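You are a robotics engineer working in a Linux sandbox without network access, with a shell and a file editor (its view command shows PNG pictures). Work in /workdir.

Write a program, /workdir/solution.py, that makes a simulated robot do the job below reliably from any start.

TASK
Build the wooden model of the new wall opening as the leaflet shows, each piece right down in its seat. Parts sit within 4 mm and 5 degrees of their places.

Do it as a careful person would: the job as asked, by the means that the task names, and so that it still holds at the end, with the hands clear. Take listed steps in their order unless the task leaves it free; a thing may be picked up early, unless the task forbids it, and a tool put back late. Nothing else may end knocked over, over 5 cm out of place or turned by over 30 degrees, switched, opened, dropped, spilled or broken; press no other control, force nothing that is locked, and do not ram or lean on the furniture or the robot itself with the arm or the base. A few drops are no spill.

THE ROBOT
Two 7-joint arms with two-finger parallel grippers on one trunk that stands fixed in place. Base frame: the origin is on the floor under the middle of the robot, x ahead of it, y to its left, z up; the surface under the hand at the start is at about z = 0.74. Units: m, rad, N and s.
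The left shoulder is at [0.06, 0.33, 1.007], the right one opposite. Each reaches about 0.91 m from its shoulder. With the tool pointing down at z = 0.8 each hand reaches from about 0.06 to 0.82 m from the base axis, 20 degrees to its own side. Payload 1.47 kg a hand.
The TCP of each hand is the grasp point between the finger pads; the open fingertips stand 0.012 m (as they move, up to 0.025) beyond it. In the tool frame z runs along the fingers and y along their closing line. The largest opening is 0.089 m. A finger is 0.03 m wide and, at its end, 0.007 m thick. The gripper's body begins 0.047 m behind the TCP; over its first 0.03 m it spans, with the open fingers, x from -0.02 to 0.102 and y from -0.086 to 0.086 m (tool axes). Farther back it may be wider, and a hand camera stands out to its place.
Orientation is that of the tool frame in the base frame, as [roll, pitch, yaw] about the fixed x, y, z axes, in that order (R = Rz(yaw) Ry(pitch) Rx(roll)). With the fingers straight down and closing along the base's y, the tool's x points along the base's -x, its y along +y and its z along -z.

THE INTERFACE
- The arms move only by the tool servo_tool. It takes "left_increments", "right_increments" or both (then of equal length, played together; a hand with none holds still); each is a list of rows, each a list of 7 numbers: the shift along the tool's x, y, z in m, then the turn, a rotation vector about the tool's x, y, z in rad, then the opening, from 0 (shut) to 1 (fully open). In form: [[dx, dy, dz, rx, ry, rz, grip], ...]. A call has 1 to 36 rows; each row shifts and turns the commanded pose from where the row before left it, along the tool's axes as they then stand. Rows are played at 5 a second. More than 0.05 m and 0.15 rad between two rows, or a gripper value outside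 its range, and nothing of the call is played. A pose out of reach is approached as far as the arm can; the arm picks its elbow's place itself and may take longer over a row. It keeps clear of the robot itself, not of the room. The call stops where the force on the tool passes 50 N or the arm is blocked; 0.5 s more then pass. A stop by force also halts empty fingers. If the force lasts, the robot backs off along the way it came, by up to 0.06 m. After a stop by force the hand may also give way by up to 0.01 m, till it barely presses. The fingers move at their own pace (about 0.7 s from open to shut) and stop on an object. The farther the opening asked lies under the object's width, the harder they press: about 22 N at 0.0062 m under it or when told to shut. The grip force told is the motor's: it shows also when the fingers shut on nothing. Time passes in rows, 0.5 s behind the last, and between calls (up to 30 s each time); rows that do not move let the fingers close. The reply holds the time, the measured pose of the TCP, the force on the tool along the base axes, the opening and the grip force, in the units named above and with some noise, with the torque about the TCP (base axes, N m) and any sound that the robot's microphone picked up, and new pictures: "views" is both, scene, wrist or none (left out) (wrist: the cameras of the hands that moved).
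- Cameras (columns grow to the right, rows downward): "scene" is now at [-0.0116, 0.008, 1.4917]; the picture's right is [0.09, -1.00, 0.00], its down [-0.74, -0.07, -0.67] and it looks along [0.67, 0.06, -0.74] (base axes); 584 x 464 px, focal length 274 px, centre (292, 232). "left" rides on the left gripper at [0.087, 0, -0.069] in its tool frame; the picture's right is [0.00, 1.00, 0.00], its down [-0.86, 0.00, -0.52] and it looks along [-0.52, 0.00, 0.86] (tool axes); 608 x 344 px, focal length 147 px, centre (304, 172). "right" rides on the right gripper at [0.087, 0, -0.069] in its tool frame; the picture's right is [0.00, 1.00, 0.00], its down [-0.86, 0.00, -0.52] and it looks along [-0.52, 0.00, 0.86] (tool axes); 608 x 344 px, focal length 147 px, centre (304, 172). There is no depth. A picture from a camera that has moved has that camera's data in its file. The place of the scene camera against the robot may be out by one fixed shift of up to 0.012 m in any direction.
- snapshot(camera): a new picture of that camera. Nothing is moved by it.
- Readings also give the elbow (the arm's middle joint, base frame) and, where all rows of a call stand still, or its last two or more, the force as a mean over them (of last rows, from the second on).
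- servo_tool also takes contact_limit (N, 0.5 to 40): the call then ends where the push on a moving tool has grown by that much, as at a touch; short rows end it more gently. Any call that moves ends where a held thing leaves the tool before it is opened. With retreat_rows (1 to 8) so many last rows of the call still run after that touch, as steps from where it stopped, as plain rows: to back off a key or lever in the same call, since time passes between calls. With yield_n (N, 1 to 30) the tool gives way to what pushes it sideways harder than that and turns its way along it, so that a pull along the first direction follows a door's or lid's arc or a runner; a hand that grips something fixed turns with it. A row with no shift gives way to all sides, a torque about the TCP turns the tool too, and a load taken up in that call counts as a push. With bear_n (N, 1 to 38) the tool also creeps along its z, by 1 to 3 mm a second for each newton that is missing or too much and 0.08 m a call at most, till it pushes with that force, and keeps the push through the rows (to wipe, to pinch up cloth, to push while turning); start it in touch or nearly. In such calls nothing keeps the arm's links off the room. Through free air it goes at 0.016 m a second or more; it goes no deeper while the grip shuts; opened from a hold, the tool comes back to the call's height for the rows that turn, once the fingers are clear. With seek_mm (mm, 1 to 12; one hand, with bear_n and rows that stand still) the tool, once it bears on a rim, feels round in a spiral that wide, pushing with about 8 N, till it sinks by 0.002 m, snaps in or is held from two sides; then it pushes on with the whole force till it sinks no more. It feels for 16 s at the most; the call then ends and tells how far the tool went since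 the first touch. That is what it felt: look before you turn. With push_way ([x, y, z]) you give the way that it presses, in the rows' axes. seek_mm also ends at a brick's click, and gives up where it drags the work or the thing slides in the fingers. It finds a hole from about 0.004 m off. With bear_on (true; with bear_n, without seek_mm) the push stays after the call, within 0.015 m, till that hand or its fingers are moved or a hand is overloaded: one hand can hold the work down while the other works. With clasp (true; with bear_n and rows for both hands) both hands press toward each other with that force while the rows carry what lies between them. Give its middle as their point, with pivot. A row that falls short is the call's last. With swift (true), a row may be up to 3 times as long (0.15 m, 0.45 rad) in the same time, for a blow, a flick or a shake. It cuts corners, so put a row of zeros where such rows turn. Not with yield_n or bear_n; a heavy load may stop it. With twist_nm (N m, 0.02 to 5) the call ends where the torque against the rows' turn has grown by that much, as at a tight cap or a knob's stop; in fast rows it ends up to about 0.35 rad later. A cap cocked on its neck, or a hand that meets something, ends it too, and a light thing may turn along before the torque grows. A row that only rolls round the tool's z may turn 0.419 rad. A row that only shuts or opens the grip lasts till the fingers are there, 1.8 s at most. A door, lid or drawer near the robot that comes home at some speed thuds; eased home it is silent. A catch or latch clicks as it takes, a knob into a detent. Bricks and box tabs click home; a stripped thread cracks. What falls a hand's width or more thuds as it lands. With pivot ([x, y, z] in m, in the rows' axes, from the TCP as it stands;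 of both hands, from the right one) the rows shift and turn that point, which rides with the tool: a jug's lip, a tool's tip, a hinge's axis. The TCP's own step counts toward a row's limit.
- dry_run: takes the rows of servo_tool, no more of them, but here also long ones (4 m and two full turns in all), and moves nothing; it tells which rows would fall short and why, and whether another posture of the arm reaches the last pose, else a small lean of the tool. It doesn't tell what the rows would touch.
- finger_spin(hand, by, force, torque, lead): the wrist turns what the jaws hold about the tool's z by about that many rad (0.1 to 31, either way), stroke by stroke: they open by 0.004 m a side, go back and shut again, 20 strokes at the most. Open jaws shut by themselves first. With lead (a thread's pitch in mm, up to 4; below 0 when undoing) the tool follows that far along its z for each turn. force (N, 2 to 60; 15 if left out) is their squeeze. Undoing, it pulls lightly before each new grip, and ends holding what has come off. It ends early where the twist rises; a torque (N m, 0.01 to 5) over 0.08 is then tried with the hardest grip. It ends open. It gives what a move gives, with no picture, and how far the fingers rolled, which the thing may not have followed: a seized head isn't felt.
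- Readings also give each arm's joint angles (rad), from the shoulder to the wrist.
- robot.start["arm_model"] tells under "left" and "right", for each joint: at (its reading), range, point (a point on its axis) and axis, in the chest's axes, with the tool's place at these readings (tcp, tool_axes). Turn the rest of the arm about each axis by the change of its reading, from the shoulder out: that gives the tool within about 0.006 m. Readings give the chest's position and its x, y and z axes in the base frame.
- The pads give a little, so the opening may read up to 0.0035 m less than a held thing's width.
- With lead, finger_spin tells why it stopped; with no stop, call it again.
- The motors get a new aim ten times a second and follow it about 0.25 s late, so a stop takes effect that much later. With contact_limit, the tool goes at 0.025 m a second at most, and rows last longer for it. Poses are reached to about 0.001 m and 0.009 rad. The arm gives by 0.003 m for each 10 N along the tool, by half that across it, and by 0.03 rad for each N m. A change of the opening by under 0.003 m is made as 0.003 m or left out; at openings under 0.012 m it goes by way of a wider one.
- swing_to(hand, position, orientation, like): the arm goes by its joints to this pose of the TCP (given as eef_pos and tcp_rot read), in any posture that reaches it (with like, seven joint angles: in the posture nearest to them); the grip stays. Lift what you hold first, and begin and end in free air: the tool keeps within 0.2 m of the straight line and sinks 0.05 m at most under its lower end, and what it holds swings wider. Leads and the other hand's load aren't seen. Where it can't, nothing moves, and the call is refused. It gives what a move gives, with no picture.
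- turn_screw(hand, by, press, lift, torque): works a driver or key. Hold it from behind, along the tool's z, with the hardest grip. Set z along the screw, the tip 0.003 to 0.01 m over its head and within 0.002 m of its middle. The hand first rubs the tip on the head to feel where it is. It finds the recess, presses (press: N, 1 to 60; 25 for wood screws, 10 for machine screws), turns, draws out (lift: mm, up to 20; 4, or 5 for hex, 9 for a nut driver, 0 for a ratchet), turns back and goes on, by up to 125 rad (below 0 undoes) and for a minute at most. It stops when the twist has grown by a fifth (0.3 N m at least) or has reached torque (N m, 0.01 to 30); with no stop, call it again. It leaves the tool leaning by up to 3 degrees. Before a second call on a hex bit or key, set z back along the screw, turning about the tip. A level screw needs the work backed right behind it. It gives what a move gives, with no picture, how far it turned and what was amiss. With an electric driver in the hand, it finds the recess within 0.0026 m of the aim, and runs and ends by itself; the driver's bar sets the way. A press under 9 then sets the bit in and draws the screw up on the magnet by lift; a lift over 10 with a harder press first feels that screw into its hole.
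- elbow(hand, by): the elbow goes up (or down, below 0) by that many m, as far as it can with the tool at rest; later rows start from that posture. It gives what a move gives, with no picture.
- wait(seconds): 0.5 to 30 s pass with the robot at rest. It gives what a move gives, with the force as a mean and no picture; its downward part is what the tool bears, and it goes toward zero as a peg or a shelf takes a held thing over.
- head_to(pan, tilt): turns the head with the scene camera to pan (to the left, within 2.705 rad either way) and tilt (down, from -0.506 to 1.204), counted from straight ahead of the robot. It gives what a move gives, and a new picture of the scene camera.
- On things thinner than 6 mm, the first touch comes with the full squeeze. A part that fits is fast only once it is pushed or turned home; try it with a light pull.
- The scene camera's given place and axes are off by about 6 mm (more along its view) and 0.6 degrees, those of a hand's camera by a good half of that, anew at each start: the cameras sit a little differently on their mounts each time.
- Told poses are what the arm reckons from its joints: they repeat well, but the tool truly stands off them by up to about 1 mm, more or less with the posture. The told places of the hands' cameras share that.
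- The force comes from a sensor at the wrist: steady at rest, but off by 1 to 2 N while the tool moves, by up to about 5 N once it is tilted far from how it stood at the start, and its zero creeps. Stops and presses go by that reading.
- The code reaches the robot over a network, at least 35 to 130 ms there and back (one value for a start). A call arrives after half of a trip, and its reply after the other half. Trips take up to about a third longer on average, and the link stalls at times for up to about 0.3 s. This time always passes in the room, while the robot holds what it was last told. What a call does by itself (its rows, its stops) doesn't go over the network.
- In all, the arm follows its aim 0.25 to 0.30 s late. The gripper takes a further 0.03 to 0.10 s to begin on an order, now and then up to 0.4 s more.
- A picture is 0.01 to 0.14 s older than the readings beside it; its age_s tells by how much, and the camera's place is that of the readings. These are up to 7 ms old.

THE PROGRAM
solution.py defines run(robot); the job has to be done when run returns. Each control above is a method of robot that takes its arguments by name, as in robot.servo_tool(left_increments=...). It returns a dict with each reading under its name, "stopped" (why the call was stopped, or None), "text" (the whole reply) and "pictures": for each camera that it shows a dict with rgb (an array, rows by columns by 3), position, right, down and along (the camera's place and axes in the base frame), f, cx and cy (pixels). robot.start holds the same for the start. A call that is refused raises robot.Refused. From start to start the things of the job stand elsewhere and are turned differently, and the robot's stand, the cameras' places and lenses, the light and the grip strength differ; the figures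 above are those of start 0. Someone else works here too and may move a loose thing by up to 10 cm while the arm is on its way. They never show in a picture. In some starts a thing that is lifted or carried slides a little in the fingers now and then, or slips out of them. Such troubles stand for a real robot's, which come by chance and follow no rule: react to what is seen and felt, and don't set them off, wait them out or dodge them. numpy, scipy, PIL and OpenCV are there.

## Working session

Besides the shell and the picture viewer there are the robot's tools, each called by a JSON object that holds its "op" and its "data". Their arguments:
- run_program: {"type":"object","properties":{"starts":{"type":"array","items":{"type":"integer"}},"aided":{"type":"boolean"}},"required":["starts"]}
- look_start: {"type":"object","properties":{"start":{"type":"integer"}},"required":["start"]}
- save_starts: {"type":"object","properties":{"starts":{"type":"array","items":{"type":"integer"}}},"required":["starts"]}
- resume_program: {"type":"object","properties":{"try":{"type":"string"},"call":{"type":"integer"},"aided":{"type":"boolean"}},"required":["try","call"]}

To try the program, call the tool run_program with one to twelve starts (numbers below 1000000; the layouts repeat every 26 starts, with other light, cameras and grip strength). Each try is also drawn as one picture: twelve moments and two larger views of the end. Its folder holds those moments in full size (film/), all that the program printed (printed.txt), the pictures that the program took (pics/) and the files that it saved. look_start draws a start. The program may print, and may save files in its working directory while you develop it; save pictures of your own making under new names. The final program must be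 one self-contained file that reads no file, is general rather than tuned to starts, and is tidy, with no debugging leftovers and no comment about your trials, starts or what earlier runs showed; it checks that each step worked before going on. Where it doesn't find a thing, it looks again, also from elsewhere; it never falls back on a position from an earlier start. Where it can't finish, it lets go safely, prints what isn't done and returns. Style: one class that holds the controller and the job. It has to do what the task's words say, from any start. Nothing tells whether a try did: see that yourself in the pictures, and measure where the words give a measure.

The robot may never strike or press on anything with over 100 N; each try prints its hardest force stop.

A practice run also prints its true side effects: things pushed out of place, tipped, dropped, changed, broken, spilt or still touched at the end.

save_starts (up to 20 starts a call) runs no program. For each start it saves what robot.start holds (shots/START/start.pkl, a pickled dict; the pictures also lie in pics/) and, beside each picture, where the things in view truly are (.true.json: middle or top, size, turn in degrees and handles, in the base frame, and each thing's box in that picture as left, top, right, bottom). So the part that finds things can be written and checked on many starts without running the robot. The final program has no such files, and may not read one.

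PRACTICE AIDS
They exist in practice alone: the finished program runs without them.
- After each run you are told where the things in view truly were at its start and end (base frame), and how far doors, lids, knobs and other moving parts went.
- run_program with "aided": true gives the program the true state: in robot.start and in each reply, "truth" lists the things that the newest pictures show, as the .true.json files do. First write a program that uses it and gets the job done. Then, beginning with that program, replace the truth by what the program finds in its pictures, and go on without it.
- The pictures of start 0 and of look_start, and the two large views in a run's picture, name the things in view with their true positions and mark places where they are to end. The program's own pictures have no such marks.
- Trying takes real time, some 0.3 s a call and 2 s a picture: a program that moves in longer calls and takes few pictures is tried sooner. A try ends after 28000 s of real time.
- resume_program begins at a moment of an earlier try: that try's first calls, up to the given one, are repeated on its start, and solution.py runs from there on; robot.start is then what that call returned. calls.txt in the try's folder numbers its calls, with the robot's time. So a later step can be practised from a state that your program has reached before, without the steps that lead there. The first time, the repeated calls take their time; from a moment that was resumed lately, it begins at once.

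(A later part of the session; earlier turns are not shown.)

```bash
cd /workdir && cat src/e_plan.py; cat dev.py; cat build.sh; cat x_force.py
```

```text
    # ---- planning

    def seat_frame(self, seat):
        return self.frame(self.base) @ seat.local

    def seat_frames(self, seat):
        frame = self.seat_frame(seat)
        return [frame] if seat.kind == "plate" else [frame, frame @ HALF_TURN]

    def next_seat(self, kind):
        return next((seat for seat in self.seats if seat.kind == kind and seat.piece is None), None)

    def loose(self):
        return [thing for thing in self.of_kind(*SPECS) if thing.parent is None]

    def spare(self, kind):
        return [piece for piece in self.of_kind(kind) if piece.seat is None]

    def stray(self, piece):
        """Whether a piece lies askew or on a wrong face."""
        return piece.parent is None and piece.local[2, 2] < 0.97

    def stray_grips(self, piece):
        """Ways to take a stray piece: the fingers shut level, across its length, and come as low as they can."""
        frame, outer, obstacles = self.frame(piece), piece.shape, self.obstacles([piece])
        axis, body, result = frame[:3, outer.along], self.solids([(frame, outer.boxes)]), []
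        for flip, share, tilt in itertools.product((0, 1), np.linspace(-1, 1, 9), (-0.25, 0.0, 0.25, 0.5, 0.75)):
            along = share * (outer.size[outer.along] / 2 - 0.004)
            point = apply(frame, outer.middle) + along * axis
            tool = tool_pose(point, math.atan2(axis[1], axis[0]) + flip * math.pi, tilt)
            sides = apply(inverse(tool), apply(frame, outer.corners))[:, 1]
            width = round(float(np.ptp(sides)), 3)
            tool = tool @ pose((0.0, (sides.max() + sides.min()) / 2, -fingertip(width)))
            opening = width + PICK_GAP * 0.75
            for depth in np.arange(0.012, -0.016 * abs(math.sin(tilt)), -0.0015):
                balls = carried(raised(tool, -depth), hand_balls(opening))
                if min(self.gaps(balls, obstacles).min(), (balls[:, 2] - balls[:, 3]).min() - self.table) > 0.0021:
                    if min(self.gaps(carried(raised(tool, height), HAND_BODY), body).min() for height in (-depth, 0.04, 0.08)) > 0.004:
                        result.append(Record(cost=100 * (0.012 - depth) + 10 * abs(along) + 2 * (abs(share) == 1), proper=False, width=width,
                                             tool=inverse(frame) @ raised(tool, -depth), swing=np.eye(4), opening=opening))
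                    break
        return sorted(result, key=lambda grip: grip.cost)

    def grips(self, piece, far):
        return self.stray_grips(piece) if self.stray(piece) else grips_for(piece.kind, far)

    def stance_cost(self, hand, tool, heights, opening, obstacles):
        """What it costs to come straight down on a tool pose from these heights."""
        tools = [raised(tool, height) for height in heights]
        cost = max(self.strain(hand, each) for each in tools)
        if cost < math.inf:
            room = self.clearance(hand, tools, hand_balls(opening), obstacles, table=False)
            arm_room = self.gaps(self.posture(hand, tools[0]).balls, obstacles).min()
            cost += math.inf if room < 0.002 else 100 * max(0.0, 0.012 - room) + 120 * max(0.0, 0.045 - arm_room)
        return cost

    def pick_pose(self, piece, grip):
        return self.frame(piece) @ grip.swing @ grip.tool

    def pick_cost(self, hand, piece, grip, obstacles):
        tool = self.pick_pose(piece, grip)
        cost = self.stance_cost(hand, tool, (0.0, 0.025, 0.05), grip.opening, obstacles)
        if cost < math.inf and piece.parent is None:
            swung = carried(self.frame(piece) @ grip.swing, piece.shape.balls)
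            way_in = [self.within_reach(hand, tool, tool[2, 3] + height) for height in (0.1, 0.15, 0.2, 0.26)]
            cost += 150 * max(0.0, 0.015 - self.clearance(hand, way_in, hand_balls(grip.opening), obstacles))
            cost += math.inf if abs(yaw_of(grip.swing)) > 0.1 and self.gaps(swung, obstacles).min() < 0.008 else 0.0
        return cost + 2 * sum(each == hand and np.abs(tried - tool).max() < 0.012 for each, tried in self.tried)

    def place_cost(self, hand, kind, tool, width, obstacles):
        return self.stance_cost(hand, tool, (0.0, 0.025, SPECS[kind].depth + 0.025), width + PLACE_GAP, obstacles)

    def seating(self, hand, seat, grip, obstacles):
        """The cost and the frame of the better way round to put a piece in a seat, with the tool there on the piece."""
        return min(((self.place_cost(hand, seat.kind, frame @ grip, SPECS[seat.kind].width, obstacles), frame)
                    for frame in self.seat_frames(seat)), key=lambda entry: entry[0])

    def best_transfer(self, piece, goals, far=False, pick=True):
        """The cheapest hand and grip to take a piece (if pick) and bring it to one of the goal frames (if any)."""
        obstacles, best = self.obstacles([piece]), Record(cost=math.inf)
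        for grip in self.grips(piece, far) if pick else grips_for(piece.kind, far):
            if grip.cost > best.cost or (goals and not grip.proper):
                break
            for hand in HANDS:
                cost = grip.cost + (self.pick_cost(hand, piece, grip, obstacles) if pick else 0.0)
                for goal in goals or [None]:
                    total = cost
                    if goal is not None and cost < best.cost:
                        total += self.place_cost(hand, piece.kind, goal @ grip.tool, grip.width, obstacles)
                    if total < best.cost:
                        best = Record(cost=total, hand=hand, piece=piece, grip=grip, goal=goal)
        return best

    def plan_for(self, seat):
        """The best piece and grip for a seat. A piece that can't go there in one move is first to be laid elsewhere."""
        plans = [self.best_transfer(piece, self.seat_frames(seat)) for piece in self.spare(seat.kind)] + [Record(cost=math.inf)]
        for piece in self.spare(seat.kind) if min(plan.cost for plan in plans) > DETOUR else ():
            if seat.kind not in STUDS or self.stray(piece):
                cost = self.best_transfer(piece, [], far=True).cost + self.best_transfer(piece, self.seat_frames(seat), pick=False).cost
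                plans.append(Record(cost=DETOUR + cost, piece=piece, goal=None))
        return min(plans, key=lambda plan: plan.cost)

    def rehearse(self, stand, cleared=()):
        """Thinks the build through with the model at that stand: its cost, and the pieces to fetch beforehand."""
        kept = [(thing, thing.parent, thing.local, thing.seat) for thing in self.things]
        self.base.local = stand
        for piece in cleared:
            piece.local = raised(piece.local, -2.0)
        cost, fetch = 0.0, []
        for seat in self.seats:
            if seat.piece is None:
                piece = next((piece for piece in cleared if piece.kind == seat.kind and piece.seat is None), None)
                plan = self.best_transfer(piece, self.seat_frames(seat), pick=False) if piece else self.plan_for(seat)
                cost += min(plan.cost, HOPELESS)
                if plan.cost < math.inf:
                    fetch += [plan.piece] * (plan.goal is None)
                    plan.piece.parent, plan.piece.local, plan.piece.seat = self.base, seat.local, seat
        for thing, *state in kept:
            thing.parent, thing.local, thing.seat = state
        return cost, fetch

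    def footprint(self, thing):
        return apply(self.frame(thing), thing.shape.points)[:, :2]

    def room_along(self, way, points):
        """For each shift of the model on its way, how far its floor stays from these points on the table."""
        offsets = (points - self.base.local[:2, 3] - way[:, None, :2]) @ self.base.local[:2, :2]
        return np.linalg.norm(np.maximum(np.abs(offsets) - self.base.shape.high[:2], 0.0), axis=2).min(1)

    def ways_to(self, shift):
        """The straight way for the model and those round a corner, as shifts a short step apart."""
        for corner in (shift / 2, shift * (1, 0, 0), shift * (1, 0.5, 0), shift * (0, 1, 0)):
            legs = [np.linspace(start, end, 2 + int(np.linalg.norm(end - start) / 0.025))
                    for start, end in ((np.zeros(3), corner), (corner, shift))]
            yield np.concatenate([legs[0], legs[1][1:]])

    def approaches(self, piece):
        """The cheapest picks of a piece if the model were not there, each with the balls that the arm then fills."""
        obstacles, result = self.obstacles([piece, self.base]), []
        for grip, hand in itertools.product(self.grips(piece, True), HANDS):
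            cost = grip.cost + self.pick_cost(hand, piece, grip, obstacles)
            if cost < math.inf:
                tool = self.pick_pose(piece, grip)
                tools = [self.within_reach(hand, tool, tool[2, 3] + height) for height in (0.0, 0.07, 0.15, 0.23)]
                result.append((cost, self.placed(hand, tools, hand_balls(grip.opening)[::3])))
        return sorted(result, key=lambda entry: entry[0])[:25]

    def awkwardness(self, stand, approaches):
        """A quick guess at how hard the build is with the model at that stand."""
        frame, cost = self.anchor(None) @ stand, 0.0
        nearer = min(HANDS, key=lambda hand: abs(self.shoulder[hand][1] - self.rack.local[1, 3]))
        for seat in self.seats:
            tools = [raised(frame @ seat.local @ grip.tool, SPECS[seat.kind].depth + 0.025) for grip in grips_for(seat.kind, False)[:6]]
            stretches = [self.posture(hand, tool).stretch for hand in ([nearer] if seat.kind in STUDS else HANDS) for tool in tools]
            cost += 30 * max(0.0, min(stretches) - 0.58) * (seat.piece is None)
        model = self.solids([(frame, self.base.shape.boxes)])
        for picks in approaches:
            cost += min([HOPELESS] + [price + 300 * max(0.0, 0.02 - self.gaps(balls, model).min()) for price, balls in picks])
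        return cost

    def choose_stand(self):
        """A way to slide the model so that every piece is easily reached, with the pieces that lie in that way."""
        here = self.base.local
        best = Record(cost=self.rehearse(here)[0], way=None, cleared=[])
        reach = [(piece, self.best_transfer(piece, [], far=True).cost) for piece in self.loose()]
        hard = [piece for piece, cost in reach if cost > 1.5]
        self.note("stand here", best.cost, len(hard))
        if best.cost < 12 and not hard:
            return best
        approaches = [self.approaches(piece) for piece in hard]
        fixed = np.concatenate([self.clutter] + [self.footprint(thing) for thing in self.of_kind("rack", "leaflet")])
        options = []
        for x, y in itertools.product(np.arange(0.35, 0.71, 0.035), np.arange(-0.245, 0.25, 0.035)):
            shift, choices = np.r_[(x, y) - here[:2, 3], 0.0], []
            for way in self.ways_to(shift) if np.linalg.norm(shift) > 0.04 else ():
                lengths = np.r_[0.0, np.cumsum(np.linalg.norm(np.diff(way, axis=0), axis=1))]
                room = self.room_along(way, fixed)
                if (room >= np.minimum(0.025, room[0] - 0.003 + 0.1 * lengths)).all():
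                    rooms = [self.room_along(way, self.footprint(piece)) for piece, _ in reach]
                    cleared = [entry for entry, room in zip(reach, rooms) if room[1:].min() < min(0.02, room[0]) or room[-1] < 0.03]
                    effort = DETOUR + 10 * lengths[-1] + sum(DETOUR + cost for _, cost in cleared)
                    choices.append(Record(way=way, cleared=[piece for piece, _ in cleared], effort=effort))
            option = min(choices, key=lambda each: each.effort, default=None)
            if option and option.effort < best.cost:
                option.guess = option.effort + self.awkwardness(shifted(here, shift), approaches)
                options.append(option)
        for option in sorted(options, key=lambda each: each.guess)[:6]:
            option.cost = option.effort + self.rehearse(shifted(here, option.way[-1]), option.cleared)[0]
            self.note("stand", (here[:3, 3] + option.way[-1])[:2], len(option.cleared), option.guess, option.cost)
            if option.cost < best.cost:
                best = option
        return best

    def bare_places(self, piece, way=None, rest=np.eye(4)):
        """Frames for a piece laid on the table in that rest, clear of the model's way, the handiest first."""
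        obstacles, places = self.obstacles([piece]), []
        for x, y, yaw in itertools.product(np.arange(0.27, 0.62, 0.04), np.arange(-0.48, 0.52, 0.04), np.arange(4) * math.pi / 4):
            place = flat_pose(x, y, self.table, yaw)
            balls = carried(place @ rest, piece.shape.balls)
            room = self.gaps(balls, obstacles).min()
            if way is not None:
                room = min(room, self.room_along(way, balls[:, :2]).min() - 0.02)
            if room > 0.035 and np.linalg.norm(balls[::3, None, :2] - self.clutter, axis=2).min(initial=1.0) > 0.04:
                span = min(abs(np.linalg.norm(place[:2, 3] - self.shoulder[hand][:2]) - 0.42) for hand in HANDS)
                places.append((3 * span + 10 * max(0.0, 0.09 - room) + 0.5 * distance(place, self.frame(piece)), place))
        return [place for _, place in sorted(places, key=lambda entry: entry[0])]

    def plan_stowing(self, piece, way=None):
        """A transfer of a piece to a bare place on the table from which it is easily taken."""
        easiest, seat = self.best_transfer(piece, [], far=True).cost, self.next_seat(piece.kind)
        if easiest == math.inf:
            raise Trouble("the %s is out of reach" % piece.kind)
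        parent, here, stand = piece.parent, piece.local, self.base.local
        plans = [Record(cost=math.inf)]
        for frame in self.bare_places(piece, way)[:80]:
            self.attach(piece, None, frame)
            self.base.local = stand if way is None else shifted(stand, way[-1])
            onward = self.best_transfer(piece, self.seat_frames(seat)).cost - self.best_transfer(piece, self.seat_frames(seat), pick=False).cost
            piece.parent, piece.local, self.base.local = parent, here, stand
            if onward < DETOUR - 1:
                plans.append(self.best_transfer(piece, [frame, frame @ HALF_TURN], far=True))
                plans[-1].cost += onward
                if plans[-1].cost < easiest + 0.7 or len(plans) > 12:
                    break
        best = min(plans, key=lambda plan: plan.cost)
        if best.cost == math.inf:
            raise Trouble("no room on the table for the %s" % piece.kind)
        return best

    def plan_laying(self, hand, piece, way=None):
        """A frame on a bare place, if possible within reach of both hands, to lay a held piece down however it is held."""
        x, _, z = piece.local[:3, piece.shape.along]
        tilt = (math.atan2(z, x) + 0.7) % math.pi - 0.7
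        tool = tool_pose((0.0, 0.0, 0.0), 0.0, min(max(tilt, -0.25), 0.9))
        middle, hand_itself = apply(tool @ piece.local, piece.shape.middle), carried(tool, hand_balls(self.state[hand + "_opening"]))
        lowest = min(apply(tool @ piece.local, piece.shape.corners)[:, 2].min(), (hand_itself[:, 2] - hand_itself[:, 3]).min())
        rest, obstacles, options = pose((-middle[0], -middle[1], -lowest)) @ tool @ piece.local, self.obstacles(), []
        for rank, place in enumerate(self.bare_places(piece, way, rest)):
            for frame in (place @ rest, place @ HALF_TURN @ rest):
                tool = frame @ inverse(piece.local)
                cost = 0.003 * rank + self.stance_cost(hand, tool, (0.0, 0.05, 0.1), self.state[hand + "_opening"] + PICK_GAP, obstacles)
                options.append((cost + min(2.0, self.strain(OTHER[hand], tool)), frame))
        cost, frame = min(options, key=lambda option: option[0], default=(math.inf, None))
        if cost == math.inf:
            raise Trouble("no room on the table for the %s" % piece.kind)
        return frame

    def plan_handover(self, giver, piece, local, width):
        """A meeting of the hands in mid-air at which the other one gets a proper grip on a piece that the giver holds so."""
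        taker, seat, obstacles = OTHER[giver], self.next_seat(piece.kind), self.obstacles([piece])
        giving, best = hand_balls(width + PLACE_GAP), Record(cost=math.inf)
        loaded = np.concatenate([giving, carried(local, piece.shape.balls)])
        for grip, turn in itertools.product(grips_for(piece.kind, False), symmetries(piece.kind)):
            second = local @ turn @ grip.tool
            if grip.cost > best.cost or not -0.75 < second[2, 2] < 0.55:
                continue
            taking = np.concatenate([carried(second @ pose((0.0, 0.0, -back)), hand_balls(grip.opening)) for back in (0.0, 0.025)])
            room = (np.linalg.norm(taking[:, None, :3] - giving[:, :3], axis=2) - taking[:, 3:] - giving[:, 3]).min()
            if room < 0.004:
                continue
            onward = self.seating(taker, seat, grip.tool, obstacles)[0]
            cost = grip.cost + 100 * max(0.0, 0.012 - room) + (onward if piece.kind in STUDS else min(onward, DETOUR))
            side, up = (vector / np.linalg.norm(vector) for vector in ((second[:3, 2] - (0, 0, 1)) * SIDE[giver], -second[:3, 2] - (0, 0, 1)))
            for place in MEETING_PLACES if cost < best.cost else ():
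                tool = place @ pose(matrix=[np.cross(side, up), side, up]) @ pose(-second[:3, 3] / 2)
                total = cost + place[2, 3] + self.strain(giver, tool) + self.strain(taker, tool @ second)
                if total < best.cost and self.clearance(giver, [tool], np.concatenate([loaded, taking]), obstacles) > 0.05:
                    best = Record(cost=total, giver=giver, piece=piece, turn=turn, grip=grip, tool=tool)
        return best

    def plan_rescue(self, piece):
        """The pick of a stray piece from which it is best handed over."""
        obstacles, best = self.obstacles([piece]), Record(cost=math.inf)
        picks = [Record(cost=grip.cost + self.pick_cost(hand, piece, grip, obstacles), hand=hand, piece=piece, grip=grip)
                 for grip in self.stray_grips(piece) for hand in HANDS]
        for pick in sorted(picks, key=lambda each: each.cost)[:60]:
            if pick.cost + 1.0 < best.cost:
                pick.cost += min(3 * DETOUR, self.plan_handover(pick.hand, piece, inverse(pick.grip.tool), pick.grip.width).cost)
                best = min(best, pick, key=lambda each: each.cost)
        return best

    def plan_pull(self, way):
        """A grip on the wall's top from which a hand can pull the model along its way, or the first part of it."""
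        frame, best = self.frame(self.base), Record(cost=math.inf)
        obstacles = self.solids([(self.frame(thing), thing.shape.boxes) for thing in self.things if thing is not self.base])
        rolls = (0.0, 0.15, 0.3, 0.45) if way[1] @ frame[:3, 1] < 0 else (0.0,)
        for along, flip, tilt, roll in itertools.product(np.linspace(-0.14, 0.14, 9), (0, 1), (0.0, 0.2, 0.4, 0.6), rolls):
            place = (along, 0.069, 0.238 - (0.005 if roll else 0.018))
            tool = frame @ tool_pose(place, flip * math.pi, tilt, roll * (1 - 2 * flip))
            for hand, stroke in itertools.product(HANDS, [way[:4]] if roll or abs(along) > 0.08 else [way, way[:len(way) // 2 + 1]]):
                cost = 100 * along ** 2 + tilt + 6 * roll + 2 * (len(stroke) < len(way))
                if cost < best.cost:
                    cost += self.stance_cost(hand, tool, (0.0, 0.03, 0.065), 0.06, obstacles)
                if cost < best.cost:
                    cost += max(self.stance_cost(hand, shifted(tool, shift), (0.0, 0.065), 0.06, obstacles) for shift in stroke[::-2])
                if cost < best.cost:
                    best = Record(cost=cost, hand=hand, grip=inverse(frame) @ tool, stroke=stroke, roll=roll)
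        if best.cost == math.inf:
            raise Trouble("the model is out of reach")
        return best



# ---------------- development only ----------------
import pickle,time,sys,traceback,os
np.set_printoptions(precision=3,suppress=True,linewidth=200)
KIND={'model floor and wall':'base','long model stud':'long','model jack stud':'jack','short model stud':'short','model header':'header','model top plate':'plate','model joist':'joist'}
SEEN={}
class Dev(Builder):
    n=0;shots=0
    def note(self,*w):
        LOG.write('%4d %6.1f '%(self.n,self.state['time_s'])+' '.join(('%.2f'%x if isinstance(x,float) else str(x)) for x in w)+'\n');LOG.flush()
    def call(self,control,**a):
        self.n+=1;r=Builder.call(self,control,**a)
        if r['stopped']: self.note('STOP',r['stopped'].split('; the commanded')[0][:150].replace('the force on the tool changed by as much as was asked','touch'))
        extra={k:x for k,x in r.items() if not any(w in k for w in('eef','tcp_rot','force','torque','opening','joint','elbow','chest','head','time_s','stopped','text','pictures','truth'))}
        if extra: self.note('EXTRA',str(extra)[:300])
        for h in HANDS:
            if h+'_increments' in a and control!='dry_run': TRACE.write('%d %.1f %s rows%d %s q%s el%s F%s w%.1f g%.0f\n'%(self.n,r['time_s'],h[0],len(a[h+'_increments']),r[h+'_eef_pos'],r[h+'_joint angles'],r[h+'_elbow'],r[h+'_wrist_force'],r[h+'_opening']*1000,r[h+'_finger_force']));TRACE.flush()
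        return r
    def move(self,hand,*targets,**o):
        r=Builder.move(self,hand,*targets,**o)
        if r=='the arm fell short': self.note('SHORT',[t[:3,3].round(3).tolist() for t in targets[-5:]],self.tool(hand)[:3,3],self.state['text'][:400].replace('\n',' '))
        return r
    def look(self,hand):
        v=Builder.look(self,hand);self.shots+=1
        me={k:x for k,x in vars(self).items() if k not in('robot','views','recent')};me['state']={k:x for k,x in self.state.items() if k not in('pictures','text')}
        pic=self.state['pictures'][hand]
        pickle.dump((me,hand,dict(pic)),open('look%04d.pkl'%self.n,'wb'))
        for t in self.state.get('truth') or []:
            k=KIND.get(t['name']);c=np.array(t['centre'])
            L=[(np.linalg.norm(apply(self.frame(u),u.shape.middle)-c),u.number,u) for u in self.of_kind(k)]
            if L:
                d,_,u=min(L)
                if (d>.0028 or u.parent in HANDS) and (d,t['tilt'])!=SEEN.get(u.number) and not SEEN.update({u.number:(d,t['tilt'])}): self.note('   truth',k,u.number,'held' if u.parent in HANDS else '',((c-apply(self.frame(u),u.shape.middle))*1000).round(1),'tilt',t['tilt'],'dyaw %.1f'%((t['yaw']-math.degrees(yaw_of(self.frame(u)))+90)%180-90))
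        return v
    def survey(self):
        Builder.survey(self);E=[]
        for t in self.state.get('truth') or []:
            L=[np.array(t['centre'])[:2]-self.frame(u)[:2,3] for u in self.of_kind(KIND.get(t['name']))]
            if L: E.append(min(L,key=np.linalg.norm))
        if E: self.note('calibration',np.mean(E,0)*1000,np.std(E,0)*1000)
    def verdict(self):
        T=[]
        for tilt in (0.85,):
            for t in self.call('head_to',pan=0.0,tilt=tilt).get('truth') or []: T.append(t)
        B=[t for t in T if 'floor' in t['name']]
        if not B: return
        M=self.frame(self.base);out=[]
        for s in self.seats:
            c=apply(M@s.local,SHAPES[s.kind].middle)
            L=[(np.linalg.norm(t['centre']-c),i) for i,t in enumerate(T) if KIND.get(t['name'])==s.kind]
            out.append('%.0f/%d'%(min(L)[0]*1000,T[min(L)[1]]['tilt']) if L else '?')
        self.note('seat errors',*out)
def run(robot):
    global LOG,TRACE
    TRACE=open('trace.txt','w');LOG=open('log.txt','w');b=Dev(robot);t0=time.time()
    try: b.build()
    except Exception as e:
        LOG.write(traceback.format_exc());print('EXC',repr(e),traceback.format_exc().splitlines()[-3].strip()[:80])
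    try: b.verdict()
    except Exception as e: print(repr(e))
    print('real %.0f s, cpu %.0f, looks %d'%(time.time()-t0,time.process_time(),b.shots))
#!/bin/sh
cd /workdir
if [ "$1" = final ]; then cat src/*.py | python strip.py > solution.py; else cat src/*.py dev.py $1 > solution.py; fi
python -c "import ast;ast.parse(open('/workdir/solution.py').read())"
class Dev2(Dev):
    def insert(self,hand,piece,seat,frame):
        if not piece.misses and not getattr(piece,'chk',0):
            piece.chk=1;L=piece.local;self.check_grip(hand,piece);piece.local=L
        return Dev.insert(self,hand,piece,seat,frame)
Dev1=Dev
def run(robot):
    global LOG,TRACE
    TRACE=open('trace.txt','w');LOG=open('log.txt','w');b=Dev2(robot);t0=time.time()
    try: b.build()
    except Exception as e:
        LOG.write(traceback.format_exc());print('EXC',repr(e),traceback.format_exc().splitlines()[-3].strip()[:80])
    b.verdict()
```

```bash
cd /workdir && for s in 14 11 10; do echo == $s; grep -E " grip " runs/019_start$s/log.txt | cut -c1-130; done
```

```text
== 14
  71  185.2 grip 0.91 29.20 [ 1.4  0.  -1.2] [-0. -3. -0.]
  81  207.6 grip 0.93 30.01 [ 1.2 -0.1 -0.9] [ 1. -5.  1.]
 103  250.4 grip 0.94 30.81 [ 1.2  0.  -1.5] [ 0. -5. -0.]
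 126  295.3 grip 0.89 20.59 [ 0.6  0.  -1.6] [ 0. -5. -0.]
 148  341.2 grip 0.88 20.17 [ 0.9 -0.  -2.4] [-0. -6.  0.]
 170  395.0 grip 0.89 55.42 [ 0.4 -0.1  0.1  0.3 -0.   0.4] [-0.  1. -0.]
 189  442.2 grip 0.86 12.50 [ 1.8 -0.   3.3] [-0. 24.  0.]
 213  491.6 grip 0.81 9.51 [-0.1 -0.   2.5] [  0. -57.   1.]
 232  534.8 grip 0.78 9.33 [-0.1 -0.   2.8] [  1. -61.  -0.]
 251  573.6 grip 0.71 12.91 [-1.7  0.   9.3] [ 0. -5. -0.]
 274  619.4 grip 0.69 12.08 [-2.2  0.  11.1] [0. 0. 0.]
 294  662.9 grip 0.77 49.05 [-0.2 -0.1 -0.3 -0.2  0.1 -0. ] [ 0.  1. -1.]
 318  711.9 grip 0.70 18.31 [-0.5  0.  -1.2 -0.7  0.  -0.7] [ 0. -4.  0.]
 339  761.6 grip 0.56 7.86 [ 1.5 -0.  -0.9  1.2 -0.  -0.3] [ 0. -5. -0.]
 359  806.8 grip 0.60 10.65 [-0.2 -0.  -2.1 -0.6 -0.  -0.9] [0. 9. 0.]
 376  850.5 grip 0.57 8.73 [-1.2 -0.  -2.  -1.3 -0.  -1.1] [-0.  7.  0.]
 387  874.7 grip 0.57 8.88 [-2.1 -0.  -0.3 -1.3 -0.  -3.9] [  0. -29.   0.]
 423  952.0 grip 0.57 8.97 [-0.3 -0.  -2.1 -0.2 -0.  -2.7] [ 0. -5.  0.]
 457 1028.3 grip 0.52 5.22 [-0.2 -0.  -3.4 -0.6  0.1 -1.4] [ 0. 16. -1.]
== 11
  70  189.1 grip 0.91 28.92 [ 2.1 -0.  -1.3] [ 0.  3. -0.]
  91  229.1 grip 0.91 28.74 [ 2.7  0.  -1.8] [-1. -3.  0.]
 101  253.7 grip 0.90 27.79 [ 1.7 -0.  -2.4] [ 0. -9. -0.]
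 110  280.1 grip 0.92 29.69 [ 1.5 -0.   2.6] [ 1. 25. -0.]
 119  300.9 grip 0.93 31.02 [-0.5  0.   1.1] [-0.  1. -1.]
 128  327.2 grip 0.93 30.72 [1.  0.  1.4] [-1. 12.  0.]
 150  373.3 grip 0.86 30.06 [ 3.8 -0.   1.3] [ 0. -2.  0.]
 163  411.2 grip 0.91 28.78 [-1.4 -0.   0.7] [0. 4. 0.]
 176  437.3 grip 0.85 18.07 [-1.9  0.1 -0.5] [-1. -0. -1.]
 185  464.0 grip 0.90 20.13 [ 0.6 -0.   1.4] [0. 5. 0.]
 195  488.0 grip 0.84 17.56 [ 0.1  0.  -1.2] [ 0. -3. -1.]
 204  510.6 grip 0.82 23.34 [-1.  0.  1.] [ -0. -12.   0.]
 229  565.4 grip 0.88 31.29 [-0.4  0.  -0.9] [-0.  2. -0.]
 243  605.8 grip 0.88 18.99 [-2.   0.  -1.4] [ 0. -4.  0.]
 265  654.6 grip 0.91 22.77 [ 0.3 -0.   5.7] [-0.  1.  0.]
 286  697.7 grip 0.84 26.27 [ 1.4 -0.  -2.9] [-0. -6.  0.]
 321  779.7 grip 0.82 47.86 [ 0.2  0.  -0.7  0.3  0.  -1.2] [0. 3. 0.]
 344  827.1 grip 0.85 10.90 [ 1.3 -0.   1.9] [ 0. 13. -0.]
 363  866.0 grip 0.81 9.66 [ 1.3 -0.  -1.1] [ 1. 18. -0.]
 382  904.8 grip 0.84 10.37 [ 0.2 -0.   1.6] [  0. -54.   0.]
 403  946.4 grip 0.93 23.80 [-0.4 -0.   5.8] [-0. -3.  0.]
 425  991.0 grip 0.93 34.32 [-1.2  0.1  4.5] [-0. -2.  0.]
 445 1039.3 grip 0.87 83.81 [ 1.4  0.1  0.2  1.7  0.  -0.5] [ 0.  3. -0.]
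 466 1083.8 grip 0.74 21.35 [-1.2  0.   3.   1.5  0.  -2.2] [-0. 46. -0.]
 487 1133.4 grip 0.74 20.67 [-0.6 -0.  -0.5 -1.1  0.   0.2] [-0. -6.  0.]
 507 1184.0 grip 0.60 11.05 [-0.2 -0.   2.3  1.1 -0.  -0.1] [ 0. 21.  0.]
 516 1207.2 grip 0.59 10.62 [ 1.4 -0.  -1.9 -1.  -0.   2.3] [  0. -38.  -0.]
 535 1248.8 grip 0.60 11.50 [ 0.7 -0.  -0.1  1.4 -0.  -1.8] [ 0. 14.  0.]
 604 1401.3 grip 0.69 17.17 [ 0.8  0.  -1.6  0.6 -0.  -1. ] [-0.  5.  0.]
 637 1475.6 grip 0.61 12.15 [ 1.2 -0.  -2.6  0.6  0.  -0.5] [ 0. 17. -0.]
== 10
 105  242.7 grip 0.92 31.17 [-1.9  0.   2.2] [ 0. -7. -0.]
 114  271.1 grip 0.91 30.36 [-2.9  0.   4.1] [ 0. -9.  0.]
 125  302.5 grip 0.92 33.88 [-5.2  0.   7.7] [-0. -4. -0.]
 144  348.2 grip 0.94 35.47 [-8.1 -0.  12.2] [ -0. -12.   0.]
 153  377.8 grip 0.90 33.03 [-6.7 -0.  10.4] [ 0. -7.  0.]
 171  424.9 grip 0.90 21.78 [-1.4 -0.   3.4] [-0. -5.  0.]
 190  468.7 grip 0.91 21.54 [-1.   0.  -0.2] [-0. -7. -0.]
 209  514.2 grip 0.64 23.16 [0.5 0.  0.4 0.4 0.  0.5] [0. 1. 0.]
 232  564.5 grip 0.84 11.76 [-0.2 -0.   3.8] [0. 9. 0.]
 252  603.5 grip 0.81 11.93 [-0.9  0.   8.3] [ 1. 15. -0.]
 275  645.5 grip 0.84 10.27 [-1.4  0.1  2.2] [ -1. -53.   1.]
 295  684.8 grip 0.84 17.74 [0.6 0.  0.8] [-0. -1.  0.]
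 316  726.3 grip 0.82 17.38 [-0.7  0.  -2.9] [ 0. -6.  0.]
 337  768.4 grip 0.88 82.49 [ 1.1 -0.1  0.6  1.3  0.  -0.3] [-1. -3. -1.]
 356  808.9 grip 0.41 -2.89 [ 0.4  0.  -1.2  0.4  0.  -1.5] [-0. -2. -0.]
 375  848.2 grip 0.46 0.97 [-0.8  0.   6.5 -0.3  0.   3.7] [-0. 22.  0.]
 384  871.0 grip 0.47 1.86 [-2.1  0.  11.8 -1.2 -0.   7.1] [-0. 38. -0.]
 393  893.9 grip 0.51 4.31 [-2.   0.1 10.5 -1.4  0.   7.4] [ 0. 25. -0.]
 402  915.9 grip 0.43 -1.32 [-2.5  0.  10.5 -2.1  0.   8.4] [-0. 17. -0.]
 410  934.3 grip 0.39 -4.53 [-3.3  0.  11.9 -1.9  0.   3.3] [-0. 68.  0.]
 427  977.4 grip 0.57 8.73 [-6.5 -0.  -2.  -6.5  0.  -2. ] [ 0. -0. -0.]
 450 1020.4 grip 0.43 -1.61 [-0.8  0.  -1.  -0.9  0.  -0.3] [-0. -5.  0.]
 469 1062.4 grip 0.40 -3.38 [-0.   0.   0.2  0.1  0.  -0.5] [-0. -6. -0.]
 492 1105.1 grip 0.41 -3.03 [-0.3  0.  -0.5 -0.3  0.   1.3] [ -0. -14.  -0.]
 501 1124.8 grip 0.38 -4.90 [-0.9  0.   0.1 -0.9  0.  -0.4] [-0.  3. -0.]
 527 1177.5 grip 0.39 -4.65 [-0.8  0.  -1.5 -0.9  0.  -1.2] [ 0. -3.  0.]
 538 1199.0 grip 0.39 -4.66 [-0.4  0.  -1.5 -0.6  0.  -0.8] [-0. -6. -0.]
```

```bash
cd /workdir && for s in 14 11 10; do echo == $s; grep -E " down " runs/019_start$s/log.txt | awk '{printf "%s ", $4}'; echo; grep -E "SHORT|leant|TROUBLE|EXTRA" runs/019_start$s/log.txt | cut -c1-170 | head -8; tail -1 runs/019_start$s/log.txt; done
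```

```text
== 14
down 0.20 down -0.10 31.30 1.20 0.10 0.10 -0.30 0.90 -1.70 -1.40 -1.20 -0.50 0.10 0.10 -0.10 -0.10 -0.90 12.30 1.00 down 0.30 -1.10 down -0.80 -0.60 the the the 
 477 1060.8 TROUBLE the short is not down in its seat
 567 1270.8 TROUBLE the short is not down in its seat
 603 1361.1 TROUBLE the short is not down in its seat
 669 1521.3 TROUBLE no short within reach
 669 1521.3 TROUBLE no short within reach
 669 1521.3 TROUBLE no short within reach
 669 1521.3 TROUBLE no short within reach
 669 1521.3 TROUBLE no short within reach
 671 1548.7 seat errors 1/0 1/0 2/0 0/0 3/0 ? ? ? 1/0 1/0 1/0 0/0 1/0 0/0 1/0 0/0 0/0
== 11
-0.30 30.90 2.70 38.40 3.00 down 2.30 36.80 2.80 35.40 36.70 down 0.70 0.50 2.20 -0.60 down -0.20 -0.20 -1.30 -1.10 -1.30 -0.40 -0.90 0.10 -0.40 1.50 14.00 1.30 -0.60 down -0.10 -0.00 down -0.30 -0.90 
 208  519.0 EXTRA {'heard': 'thud'}
 569 1313.1 TROUBLE the joist slipped out of the right hand
 655 1506.9 seat errors 1/0 1/0 1/0 1/0 2/0 2/0 1/0 2/0 0/0 1/0 1/0 1/0 1/0 1/0 55/0 1/0 53/0
== 10
down 0.40 down 0.00 down 4.10 33.70 28.90 -1.70 33.40 -2.30 -0.50 -0.50 -0.50 -0.00 -0.30 -1.80 2.00 -0.50 -0.30 -0.90 8.20 10.90 9.70 down 0.40 -0.50 2.20 14.40 2.20 11.30 10.30 -1.30 the 
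 556 1225.3 TROUBLE the short is not down in its seat
 582 1280.1 TROUBLE no short within reach
 582 1280.1 TROUBLE no short within reach
 582 1280.1 TROUBLE no short within reach
 582 1280.1 TROUBLE no short within reach
 582 1280.1 TROUBLE no short within reach
 582 1280.1 TROUBLE no short within reach
 582 1280.1 TROUBLE no short within reach
 584 1303.6 seat errors 2/0 2/0 2/0 2/0 2/0 ? ? ? 1/0 1/0 2/0 1/0 2/0 2/0 2/0 2/0 2/0
```

```bash
cd /workdir && awk '$1>=50 && $1<=245' runs/019_start11/log.txt | grep -vE " route | stand | search " | cut -c1-150
```

```text
  57  150.8 rod 0.6292876 [0.673 0.254 0.764] [ 0.067 -0.998  0.   ]
  57  150.8 rod 0.5115888 [0.662 0.263 0.775] [-0.235  0.881 -0.411]
  57  150.8 rod 0.47532147 [0.669 0.241 0.779] [ 0.05  -0.893 -0.447]
  57  150.8 locate header 283.24 0.96 [0.667 0.253 0.754] [ 0. -0.  1.] [165.805 166.382 168.159 283.242]
  57  150.8 sits header [-333.5  -35.9 -144.2] [ -0.   0. 158.]
  57  150.8 take jack right 0.53 0.60 0.00 [0.    0.    0.128]
  62  165.3 confirm rack 0.91 0.90 [0.45 0.53] -2
  62  165.3 refine jack 0.87 61.00 [0.3 0.1 0. ] [-0. -3. -6.]
  63  168.8 steer [[0.9, 0.8, -2.5]]
  64  169.6 steer [[-0.2, 0.2, -0.3]]
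  65  170.7 shut 9.90 [ 0.5 -0.1  0.2]
  69  184.3    truth jack 9 held [ 0.5 -0.6 -0.5] tilt 17 dyaw 0.1
  70  189.1 grip 0.91 28.92 [ 2.1 -0.  -1.3] [ 0.  3. -0.]
  72  192.8    truth jack 9 held [ 0.7 -0.7  0.4] tilt 0 dyaw -0.7
  72  192.8 confirm base 0.97 0.97 [-0.428  0.488] 0
  73  194.1 steer [[0.3, 0.8, 0.2]]
  74  194.9 steer [[-0.5, -0.1, -0.2]]
  75  199.5 down -0.30 [-0.2 -0.2  3. ] False
  79  204.1 confirm base 0.95 0.95 [0.141 0.178] 0
  79  204.1 refine jack 0.86 69.00 [-0.1  0.4  0. ] [ 7. -1. 17.]
  79  204.1 sits jack [-0.1 -0.1  0. ] [ 7. -1. 17.]
  79  204.1 take jack right 0.70 0.50 0.00 [0.    0.    0.128]
  83  209.3 confirm rack 0.92 0.92 [-0.029  0.209] 5
  83  209.3 refine jack 0.88 58.00 [ 0.1 -0.   0. ] [3. 0. 1.]
  84  212.0 steer [[-0.0, -0.2, -2.4]]
  85  212.8 steer [[-0.1, 0.0, -0.2]]
  86  213.9 shut 9.90 [0.3 0.3 0. ]
  90  224.3    truth jack 5 held [ 1.3 -0.5 -0.5] tilt 12 dyaw -0.2
  91  229.1 grip 0.91 28.74 [ 2.7  0.  -1.8] [-1. -3.  0.]
  93  234.4    truth jack 5 held [ 0.8 -0.8  0.6] tilt 0 dyaw -0.0
  93  234.4 confirm base 0.96 0.96 [-0.223  0.01 ] -1
  94  235.8 steer [[0.2, -0.6, 0.8]]
  95  236.6 steer [[-0.0, -0.3, -0.8]]
  96  239.3 STOP stopped in row 11 (right hand): touch
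  96  239.3 down 30.90 [ 0.  -0.3  0.1] True
 100  248.8    truth jack 5 held [ 0.7 -0.8 -0.6] tilt 12 dyaw 0.1
 101  253.7 grip 0.90 27.79 [ 1.7 -0.  -2.4] [ 0. -9. -0.]
 103  258.9    truth jack 5 held [-0.5 -0.4 -2.5] tilt 0 dyaw -0.7
 103  258.9 confirm base 0.97 0.97 [-0.166  0.261] 0
 104  260.3 steer [[0.0, -0.4, -0.4]]
 105  264.7 STOP stopped in row 19 (right hand): touch
 105  264.7 down 2.70 [1.  0.2 1.6] True
 109  275.3    truth jack 5 held [-0.1 -0.3 -4.3] tilt 11 dyaw -0.7
 110  280.1 grip 0.92 29.69 [ 1.5 -0.   2.6] [ 1. 25. -0.]
 112  283.9    truth jack 5 held [-0.1 -0.1 -4.7] tilt 0 dyaw -0.6
 112  283.9 confirm base 0.96 0.96 [-0.73  -0.466] 2
 113  285.1 steer [[-0.3, 0.1, -1.4]]
 114  286.8 STOP stopped in row 6 (right hand): touch
 114  286.8 down 38.40 [0.5 0.1 1.2] True
 118  296.0    truth jack 5 held [-1.1 -0.1 -4.2] tilt 10 dyaw -0.1
 119  300.9 grip 0.93 31.02 [-0.5  0.   1.1] [-0.  1. -1.]
 121  306.2    truth jack 5 held [-0.9 -0.8 -3.5] tilt 0 dyaw -0.7
 121  306.2 confirm base 0.96 0.96 [0.443 0.186] 0
 122  307.4 steer [[0.3, -0.6, -0.3]]
 123  311.8 STOP stopped in row 19 (right hand): touch
 123  311.8 down 3.00 [ 0.7 -0.2  1. ] True
 127  322.4    truth jack 5 held [-0.7 -0.1 -3.4] tilt 10 dyaw -0.8
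 128  327.2 grip 0.93 30.72 [1.  0.  1.4] [-1. 12.  0.]
 128  327.2 put down [ 0.299 -0.04   0.743]
 131  334.4 STOP stopped in row 5 (right hand): touch
 131  334.4 down 2.30 [0.8 0.1 1. ] True
 135  340.6    truth jack 9  [-466.   117.1  -65.2] tilt 90 dyaw 1.3
 141  347.8 rod 0.557258 [0.014 0.044 0.918] [ 0.659 -0.198  0.725]
 141  347.8 rod 0.55599993 [ 0.222 -0.04   0.752] [-1.  0.  0.]
 141  347.8 rod 0.5252545 [0.056 0.031 0.959] [ 0.667 -0.074  0.741]
 141  347.8 locate jack 84.07 0.94 [ 0.218 -0.039  0.749] [ 0.  1. -0.] [18.01  53.647 58.608 84.074]
 141  347.8 sits jack [  51.7 -471.   -65.2] [1571.   32.   32.]
 141  347.8 sits jack [-403.8 -339.9  -64.9] [-1562.   196.  -196.]
 141  347.8 sits jack [-467.8 -339.9  -64.9] [-1562.   196.  -196.]
 141  347.8 take jack right 2.05 0.00 0.00 [0.   0.02 0.07]
 143  354.1 confirm jack 0.92 0.92 [-0.729 -0.354] 0
 144  357.0 steer [[0.3, -0.5, -1.5]]
 145  358.2 shut 9.90 [0. 0. 0.]
 149  368.5    truth jack 25 held [ 2.3 -0.2 -1.7] tilt 107 dyaw -0.0
 150  373.3 grip 0.86 30.06 [ 3.8 -0.   1.3] [ 0. -2.  0.]
 150  373.3 hand over 1.21 [[-0.     0.806 -0.592]
 153  383.6    truth jack 25 held [-0.1 -1.4 -2.9] tilt 143 dyaw 0.3
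 153  383.6 seen 0.88 [-0.92   1.062 -0.293] [1.037 3.081 7.674]
 154  386.4 steer [[-0.2, -1.3, -1.6]]
 155  387.2 steer [[-0.0, -0.3, -0.5]]
 156  388.4 shut 9.90 [-4.3 -1.  -0.6]
 162  406.4    truth jack 25 held [-0.8  0.4 -2.3] tilt 180 dyaw -0.9
 163  411.2 grip 0.91 28.78 [-1.4 -0.   0.7] [0. 4. 0.]
 165  416.5    truth jack 25 held [-0.7  0.4 -2.5] tilt 180 dyaw -0.8
 165  416.5 confirm base 0.97 0.96 [ 0.803 -1.113] 1
 166  417.9 steer [[-0.6, -0.5, -0.1]]
 167  418.7 steer [[0.6, 0.9, -0.1]]
 168  419.5 steer [[0.6, 0.8, -0.0]]
 169  420.3 steer [[-0.6, -1.2, 0.4]]
 171  422.9 STOP stopped in row 6 (left hand): touch
 171  422.9 down 36.80 [-1.   0.   0.3] True
 175  432.5    truth jack 25 held [-1.8  0.4 -2.9] tilt 180 dyaw -0.6
 176  437.3 grip 0.85 18.07 [-1.9  0.1 -0.5] [-1. -0. -1.]
 178  442.6    truth jack 25 held [ 0.7  0.5 -3.3] tilt 180 dyaw -0.8
 178  442.6 confirm base 0.97 0.97 [-0.194  0.237] 0
 179  444.1 steer [[0.3, 0.1, 1.0]]
 180  448.5 STOP stopped in row 19 (left hand): touch
 180  448.5 down 2.80 [-1.  -0.9  0.4] True
 184  459.2    truth jack 25 held [ 0.7  0.8 -2.6] tilt 180 dyaw 0.1
 185  464.0 grip 0.90 20.13 [ 0.6 -0.   1.4] [0. 5. 0.]
 187  469.3    truth jack 25 held [ 0.4 -0.  -2.3] tilt 180 dyaw -0.9
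 187  469.3 confirm base 0.96 0.96 [ 0.268 -0.228] 1
 188  470.8 steer [[-1.0, -0.6, 0.1]]
 189  471.5 steer [[0.4, 0.1, -0.1]]
 190  473.5 STOP stopped in row 7 (left hand): touch
 190  473.5 down 35.40 [-1.   0.   0.2] True
 194  483.2    truth jack 25 held [ 0.3 -0.  -1.5] tilt 180 dyaw -0.1
 195  488.0 grip 0.84 17.56 [ 0.1  0.  -1.2] [ 0. -3. -1.]
 197  493.2    truth jack 25 held [ 0.1  0.3 -3.1] tilt 180 dyaw -1.0
 197  493.2 confirm base 0.97 0.97 [-0.163  0.304] -1
 198  494.7 steer [[-0.4, -0.3, 0.1]]
 199  496.4 STOP stopped in row 6 (left hand): touch
 199  496.4 down 36.70 [-1.4  0.3  0.2] True
 203  505.8    truth jack 25 held [ 0.   0.1 -3.2] tilt 180 dyaw -0.2
 204  510.6 grip 0.82 23.34 [-1.  0.  1.] [ -0. -12.   0.]
 204  510.6 put down [ 0.309 -0.04   0.744]
 207  518.1 STOP stopped in row 9 (left hand): touch
 207  518.1 down 0.70 [-2.5  0.2  0.7] True
 208  519.0 EXTRA {'heard': 'thud'}
 212  527.9    truth jack 9  [-447.7  117.9  -65.4] tilt 90 dyaw 1.3
 218  536.7 rod 0.56240815 [ 0.24  -0.04   0.756] [-0.996  0.     0.091]
 218  536.7 rod 0.5561546 [0.016 0.036 0.925] [ 0.677 -0.104  0.729]
 218  536.7 rod 0.5258597 [0.006 0.05  0.914] [-0.539  0.539 -0.647]
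 218  536.7 locate jack 77.78 0.87 [ 0.238 -0.039  0.749] [ 0.  1. -0.] [27.598 49.7   60.01  77.775]
 218  536.7 sits jack [  49.9 -452.4  -65.4] [1571.   20.   20.]
 218  536.7 sits jack [-399.  -321.2  -64.9] [-1561.   208.  -208.]
 218  536.7 sits jack [-463.  -321.2  -64.9] [-1561.   208.  -208.]
 218  536.7 take jack right 2.04 0.00 0.00 [0.   0.02 0.07]
 222  546.3 confirm jack 0.87 0.87 [ 0.721 -0.386] 0
 223  549.2 steer [[0.2, -0.6, -1.8]]
 224  550.4 shut 9.90 [ 0.  -0.1 -0.1]
 228  560.6    truth jack 26 held [-1.3 -0.6 -0.6] tilt 72 dyaw -0.1
 229  565.4 grip 0.88 31.29 [-0.4  0.  -0.9] [-0.  2. -0.]
 229  565.4 hand over 1.21 [[ 0.     0.803 -0.596]
 232  577.0    truth jack 26 held [ 0.  -0.3 -1.3] tilt 37 dyaw -0.2
 232  577.0 seen 0.88 [-0.846  1.413 -0.324] [ 6.7    0.814 -1.501]
 233  580.1 steer [[-0.5, -1.7, -0.7]]
 234  580.9 steer [[0.7, -0.9, -0.6]]
 235  581.6 steer [[-0.4, 0.3, 0.6]]
 236  582.8 shut 9.90 [-5.4 -1.3 -1.1]
 242  600.9    truth jack 26 held [-1.2  0.1 -1. ] tilt 1 dyaw 0.0
 243  605.8 grip 0.88 18.99 [-2.   0.  -1.4] [ 0. -4.  0.]
 245  611.0    truth jack 26 held [-1.8  0.3 -1.1] tilt 0 dyaw -0.5
 245  611.0 confirm base 0.97 0.97 [ 0.165 -0.424] 1
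```

```bash
cd /workdir && grep calibration runs/019_start*/log.txt; awk '($1>=92 && $1<=162) || ($1>=345 && $1<=445)' runs/019_start10/log.txt | grep -vE " route | stand | search |confirm|steer" | cut -c1-130
```

```text
runs/019_start10/log.txt:  20   49.5 calibration [-0.355  0.492] [0.16  0.527]
runs/019_start11/log.txt:  20   49.4 calibration [ 0.473 -0.105] [0.354 0.335]
runs/019_start14/log.txt:  20   50.2 calibration [ 0.61  -0.693] [0.267 0.304]
  93  211.2    truth base 1  [ 5.1  0.7 -0.1] tilt 0 dyaw -2.1
  93  211.2 take jack right 1.09 0.50 0.00 [0.    0.    0.128]
  97  222.5 refine jack 0.46 57.00 [-0.1 -0.1  0. ] [ 6. -3. -1.]
 100  227.2 shut 10.00 [-0.6  0.2  1.6]
 104  237.9    truth jack 5 held [-0.6  0.1  0. ] tilt 12 dyaw -0.2
 105  242.7 grip 0.92 31.17 [-1.9  0.   2.2] [ 0. -7. -0.]
 107  249.8    truth jack 5 held [0.2 0.2 0.1] tilt 0 dyaw -0.7
 109  253.2 STOP stopped in row 7 (right hand): touch
 109  253.2 down 33.70 [ 0.6 -0.7  0.3] True
 113  266.1    truth jack 5 held [ 0.1 -0.2  0.5] tilt 12 dyaw -0.9
 114  271.1 grip 0.91 30.36 [-2.9  0.   4.1] [ 0. -9.  0.]
 116  278.3    truth jack 5 held [0.1 0.3 5.2] tilt 0 dyaw -0.2
 120  283.9 STOP stopped in row 10 (right hand): touch
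 120  283.9 down 28.90 [ 0.5 -0.4 -0.2] True
 124  297.0    truth jack 5 held [0.1 0.  4.5] tilt 12 dyaw -0.2
 125  302.5 grip 0.92 33.88 [-5.2  0.   7.7] [-0. -4. -0.]
 127  309.9    truth jack 5 held [-0.2  0.5 14.7] tilt 1 dyaw -0.2
 129  315.4 down -1.70 [0.6 0.  0. ] False
 133  320.1 refine jack 0.68 69.00 [ 0.1  0.8 -0. ] [ -2.  -5. -26.]
 133  320.1 sits jack [-0.3  0.9 -0. ] [ -2.  -5. -26.]
 133  320.1 take jack right 1.21 0.50 0.00 [0.    0.    0.128]
 137  329.6 refine jack 0.41 57.00 [-0.1 -0.   0. ] [ 4. -2. -0.]
 139  333.4 shut 10.00 [-0.2  1.3 -0.6]
 143  343.5    truth jack 9 held [-0.4  0.4 -0.1] tilt 12 dyaw -0.1
 144  348.2 grip 0.94 35.47 [-8.1 -0.  12.2] [ -0. -12.   0.]
 146  355.4    truth jack 9 held [-0.  -0.2 -0.3] tilt 0 dyaw 0.0
 148  358.5 STOP stopped in row 7 (right hand): touch
 148  358.5 down 33.40 [ 0.6 -0.5 -0.1] True
 152  372.3    truth jack 9 held [-0.3  0.4  0.4] tilt 12 dyaw -0.3
 153  377.8 grip 0.90 33.03 [-6.7 -0.  10.4] [ 0. -7.  0.]
 155  385.0    truth jack 9 held [-0.  -0.4 12.2] tilt 0 dyaw -0.2
 157  390.8 down -2.30 [0.6 0.5 0. ] False
 161  395.3 refine jack 0.71 69.00 [ 0.1  0.2 -0. ] [ -2.  -3. -39.]
 161  395.3 sits jack [-0.1  0.4 -0. ] [ -2.  -3. -39.]
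 161  395.3 take long right 0.09 0.20 0.00 [0.    0.    0.198]
 345  782.2 refine plate 0.92 182.00 [ 0. -0. -0.] [-6. -3.  5.]
 345  782.2 sits plate [-0.   0.1 -0. ] [-6. -3.  5.]
 345  782.2 take joist left 0.16 0.10 0.00 [0.    0.    0.029]
 351  793.8 shut 10.00 [-0.2  0.2  0.1]
 355  804.1    truth joist 16 held [-0.8  0.1  0.7] tilt 11 dyaw 0.6
 356  808.9 grip 0.41 -2.89 [ 0.4  0.  -1.2  0.4  0.  -1.5] [-0. -2. -0.]
 358  811.9    truth joist 16 held [-0.8  0.   0.8] tilt 0 dyaw -0.1
 358  811.9 refine plate 0.95 207.58 [ 0.9 -0.3 -0.3] [6. 1. 4.]
 360  816.5 down -0.90 [-0.1 -0.1  0.1] False
 364  821.0 refine joist 0.68 80.00 [-0.5  0.  -0.6] [10.  8. -4.]
 364  821.0 sits joist [-0.4 -0.1 -0.6] [10.  8. -4.]
 364  821.0 take joist left 0.17 0.20 0.00 [0.   0.   0.03]
 370  832.3 shut 10.00 [0.1 0.3 0.1]
 375  848.2 grip 0.46 0.97 [-0.8  0.   6.5 -0.3  0.   3.7] [-0. 22.  0.]
 377  851.8 refine plate 0.93 239.00 [ 0.5  0.2 -0.1] [ 7. -0.  3.]
 379  856.3 STOP stopped in row 11 (left hand): touch
 379  856.3 down 8.20 [-0.3 -0.5 -0.1] True
 384  871.0 grip 0.47 1.86 [-2.1  0.  11.8 -1.2 -0.   7.1] [-0. 38. -0.]
 386  874.6 refine plate 0.97 246.00 [ 0.5 -0.  -0.3] [-1.  1.  4.]
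 388  878.5 STOP stopped in row 9 (left hand): touch
 388  878.5 down 10.90 [ 0.  -0.1  0.1] True
 393  893.9 grip 0.51 4.31 [-2.   0.1 10.5 -1.4  0.   7.4] [ 0. 25. -0.]
 395  897.5 refine plate 0.97 212.00 [-0.1 -0.4 -0. ] [-3.  0.  3.]
 397  901.5 STOP stopped in row 11 (left hand): touch
 397  901.5 down 9.70 [-0.3  0.  -0.3] True
 402  915.9 grip 0.43 -1.32 [-2.5  0.  10.5 -2.1  0.   8.4] [-0. 17. -0.]
 404  919.5 refine plate 0.97 244.00 [ 0.4 -0.5 -0.2] [-3.  1.  4.]
 405  921.1 STOP stopped in row 4 (left hand): touch
 410  934.3 grip 0.39 -4.53 [-3.3  0.  11.9 -1.9  0.   3.3] [-0. 68.  0.]
 410  934.3 put down [0.59  0.04  0.739]
 412  940.7 STOP stopped in row 5 (left hand): touch
 415  944.6 take joist right 0.20 0.20 0.00 [0.   0.   0.03]
 422  961.4 shut 10.00 [ 0.2  0.5 -0.1]
 427  977.4 grip 0.57 8.73 [-6.5 -0.  -2.  -6.5  0.  -2. ] [ 0. -0. -0.]
 429  980.2 refine plate 0.85 246.00 [0.3 0.  0. ] [3. 0. 2.]
 433  987.1 STOP stopped in row 15 (right hand): touch
 433  987.1 down 0.40 [0.5 0.3 0.5] True
 437  991.4 refine joist 0.63 80.00 [ 1.5 -0.8 -0.4] [ 8. -2.  2.]
 437  991.4 sits joist [ 1.5 -0.9 -0.4] [ 8. -2.  2.]
 437  991.4 take joist left 0.20 0.20 0.00 [0.   0.   0.03]
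 445 1005.1 shut 10.00 [-0.1  0.2  0. ]
```

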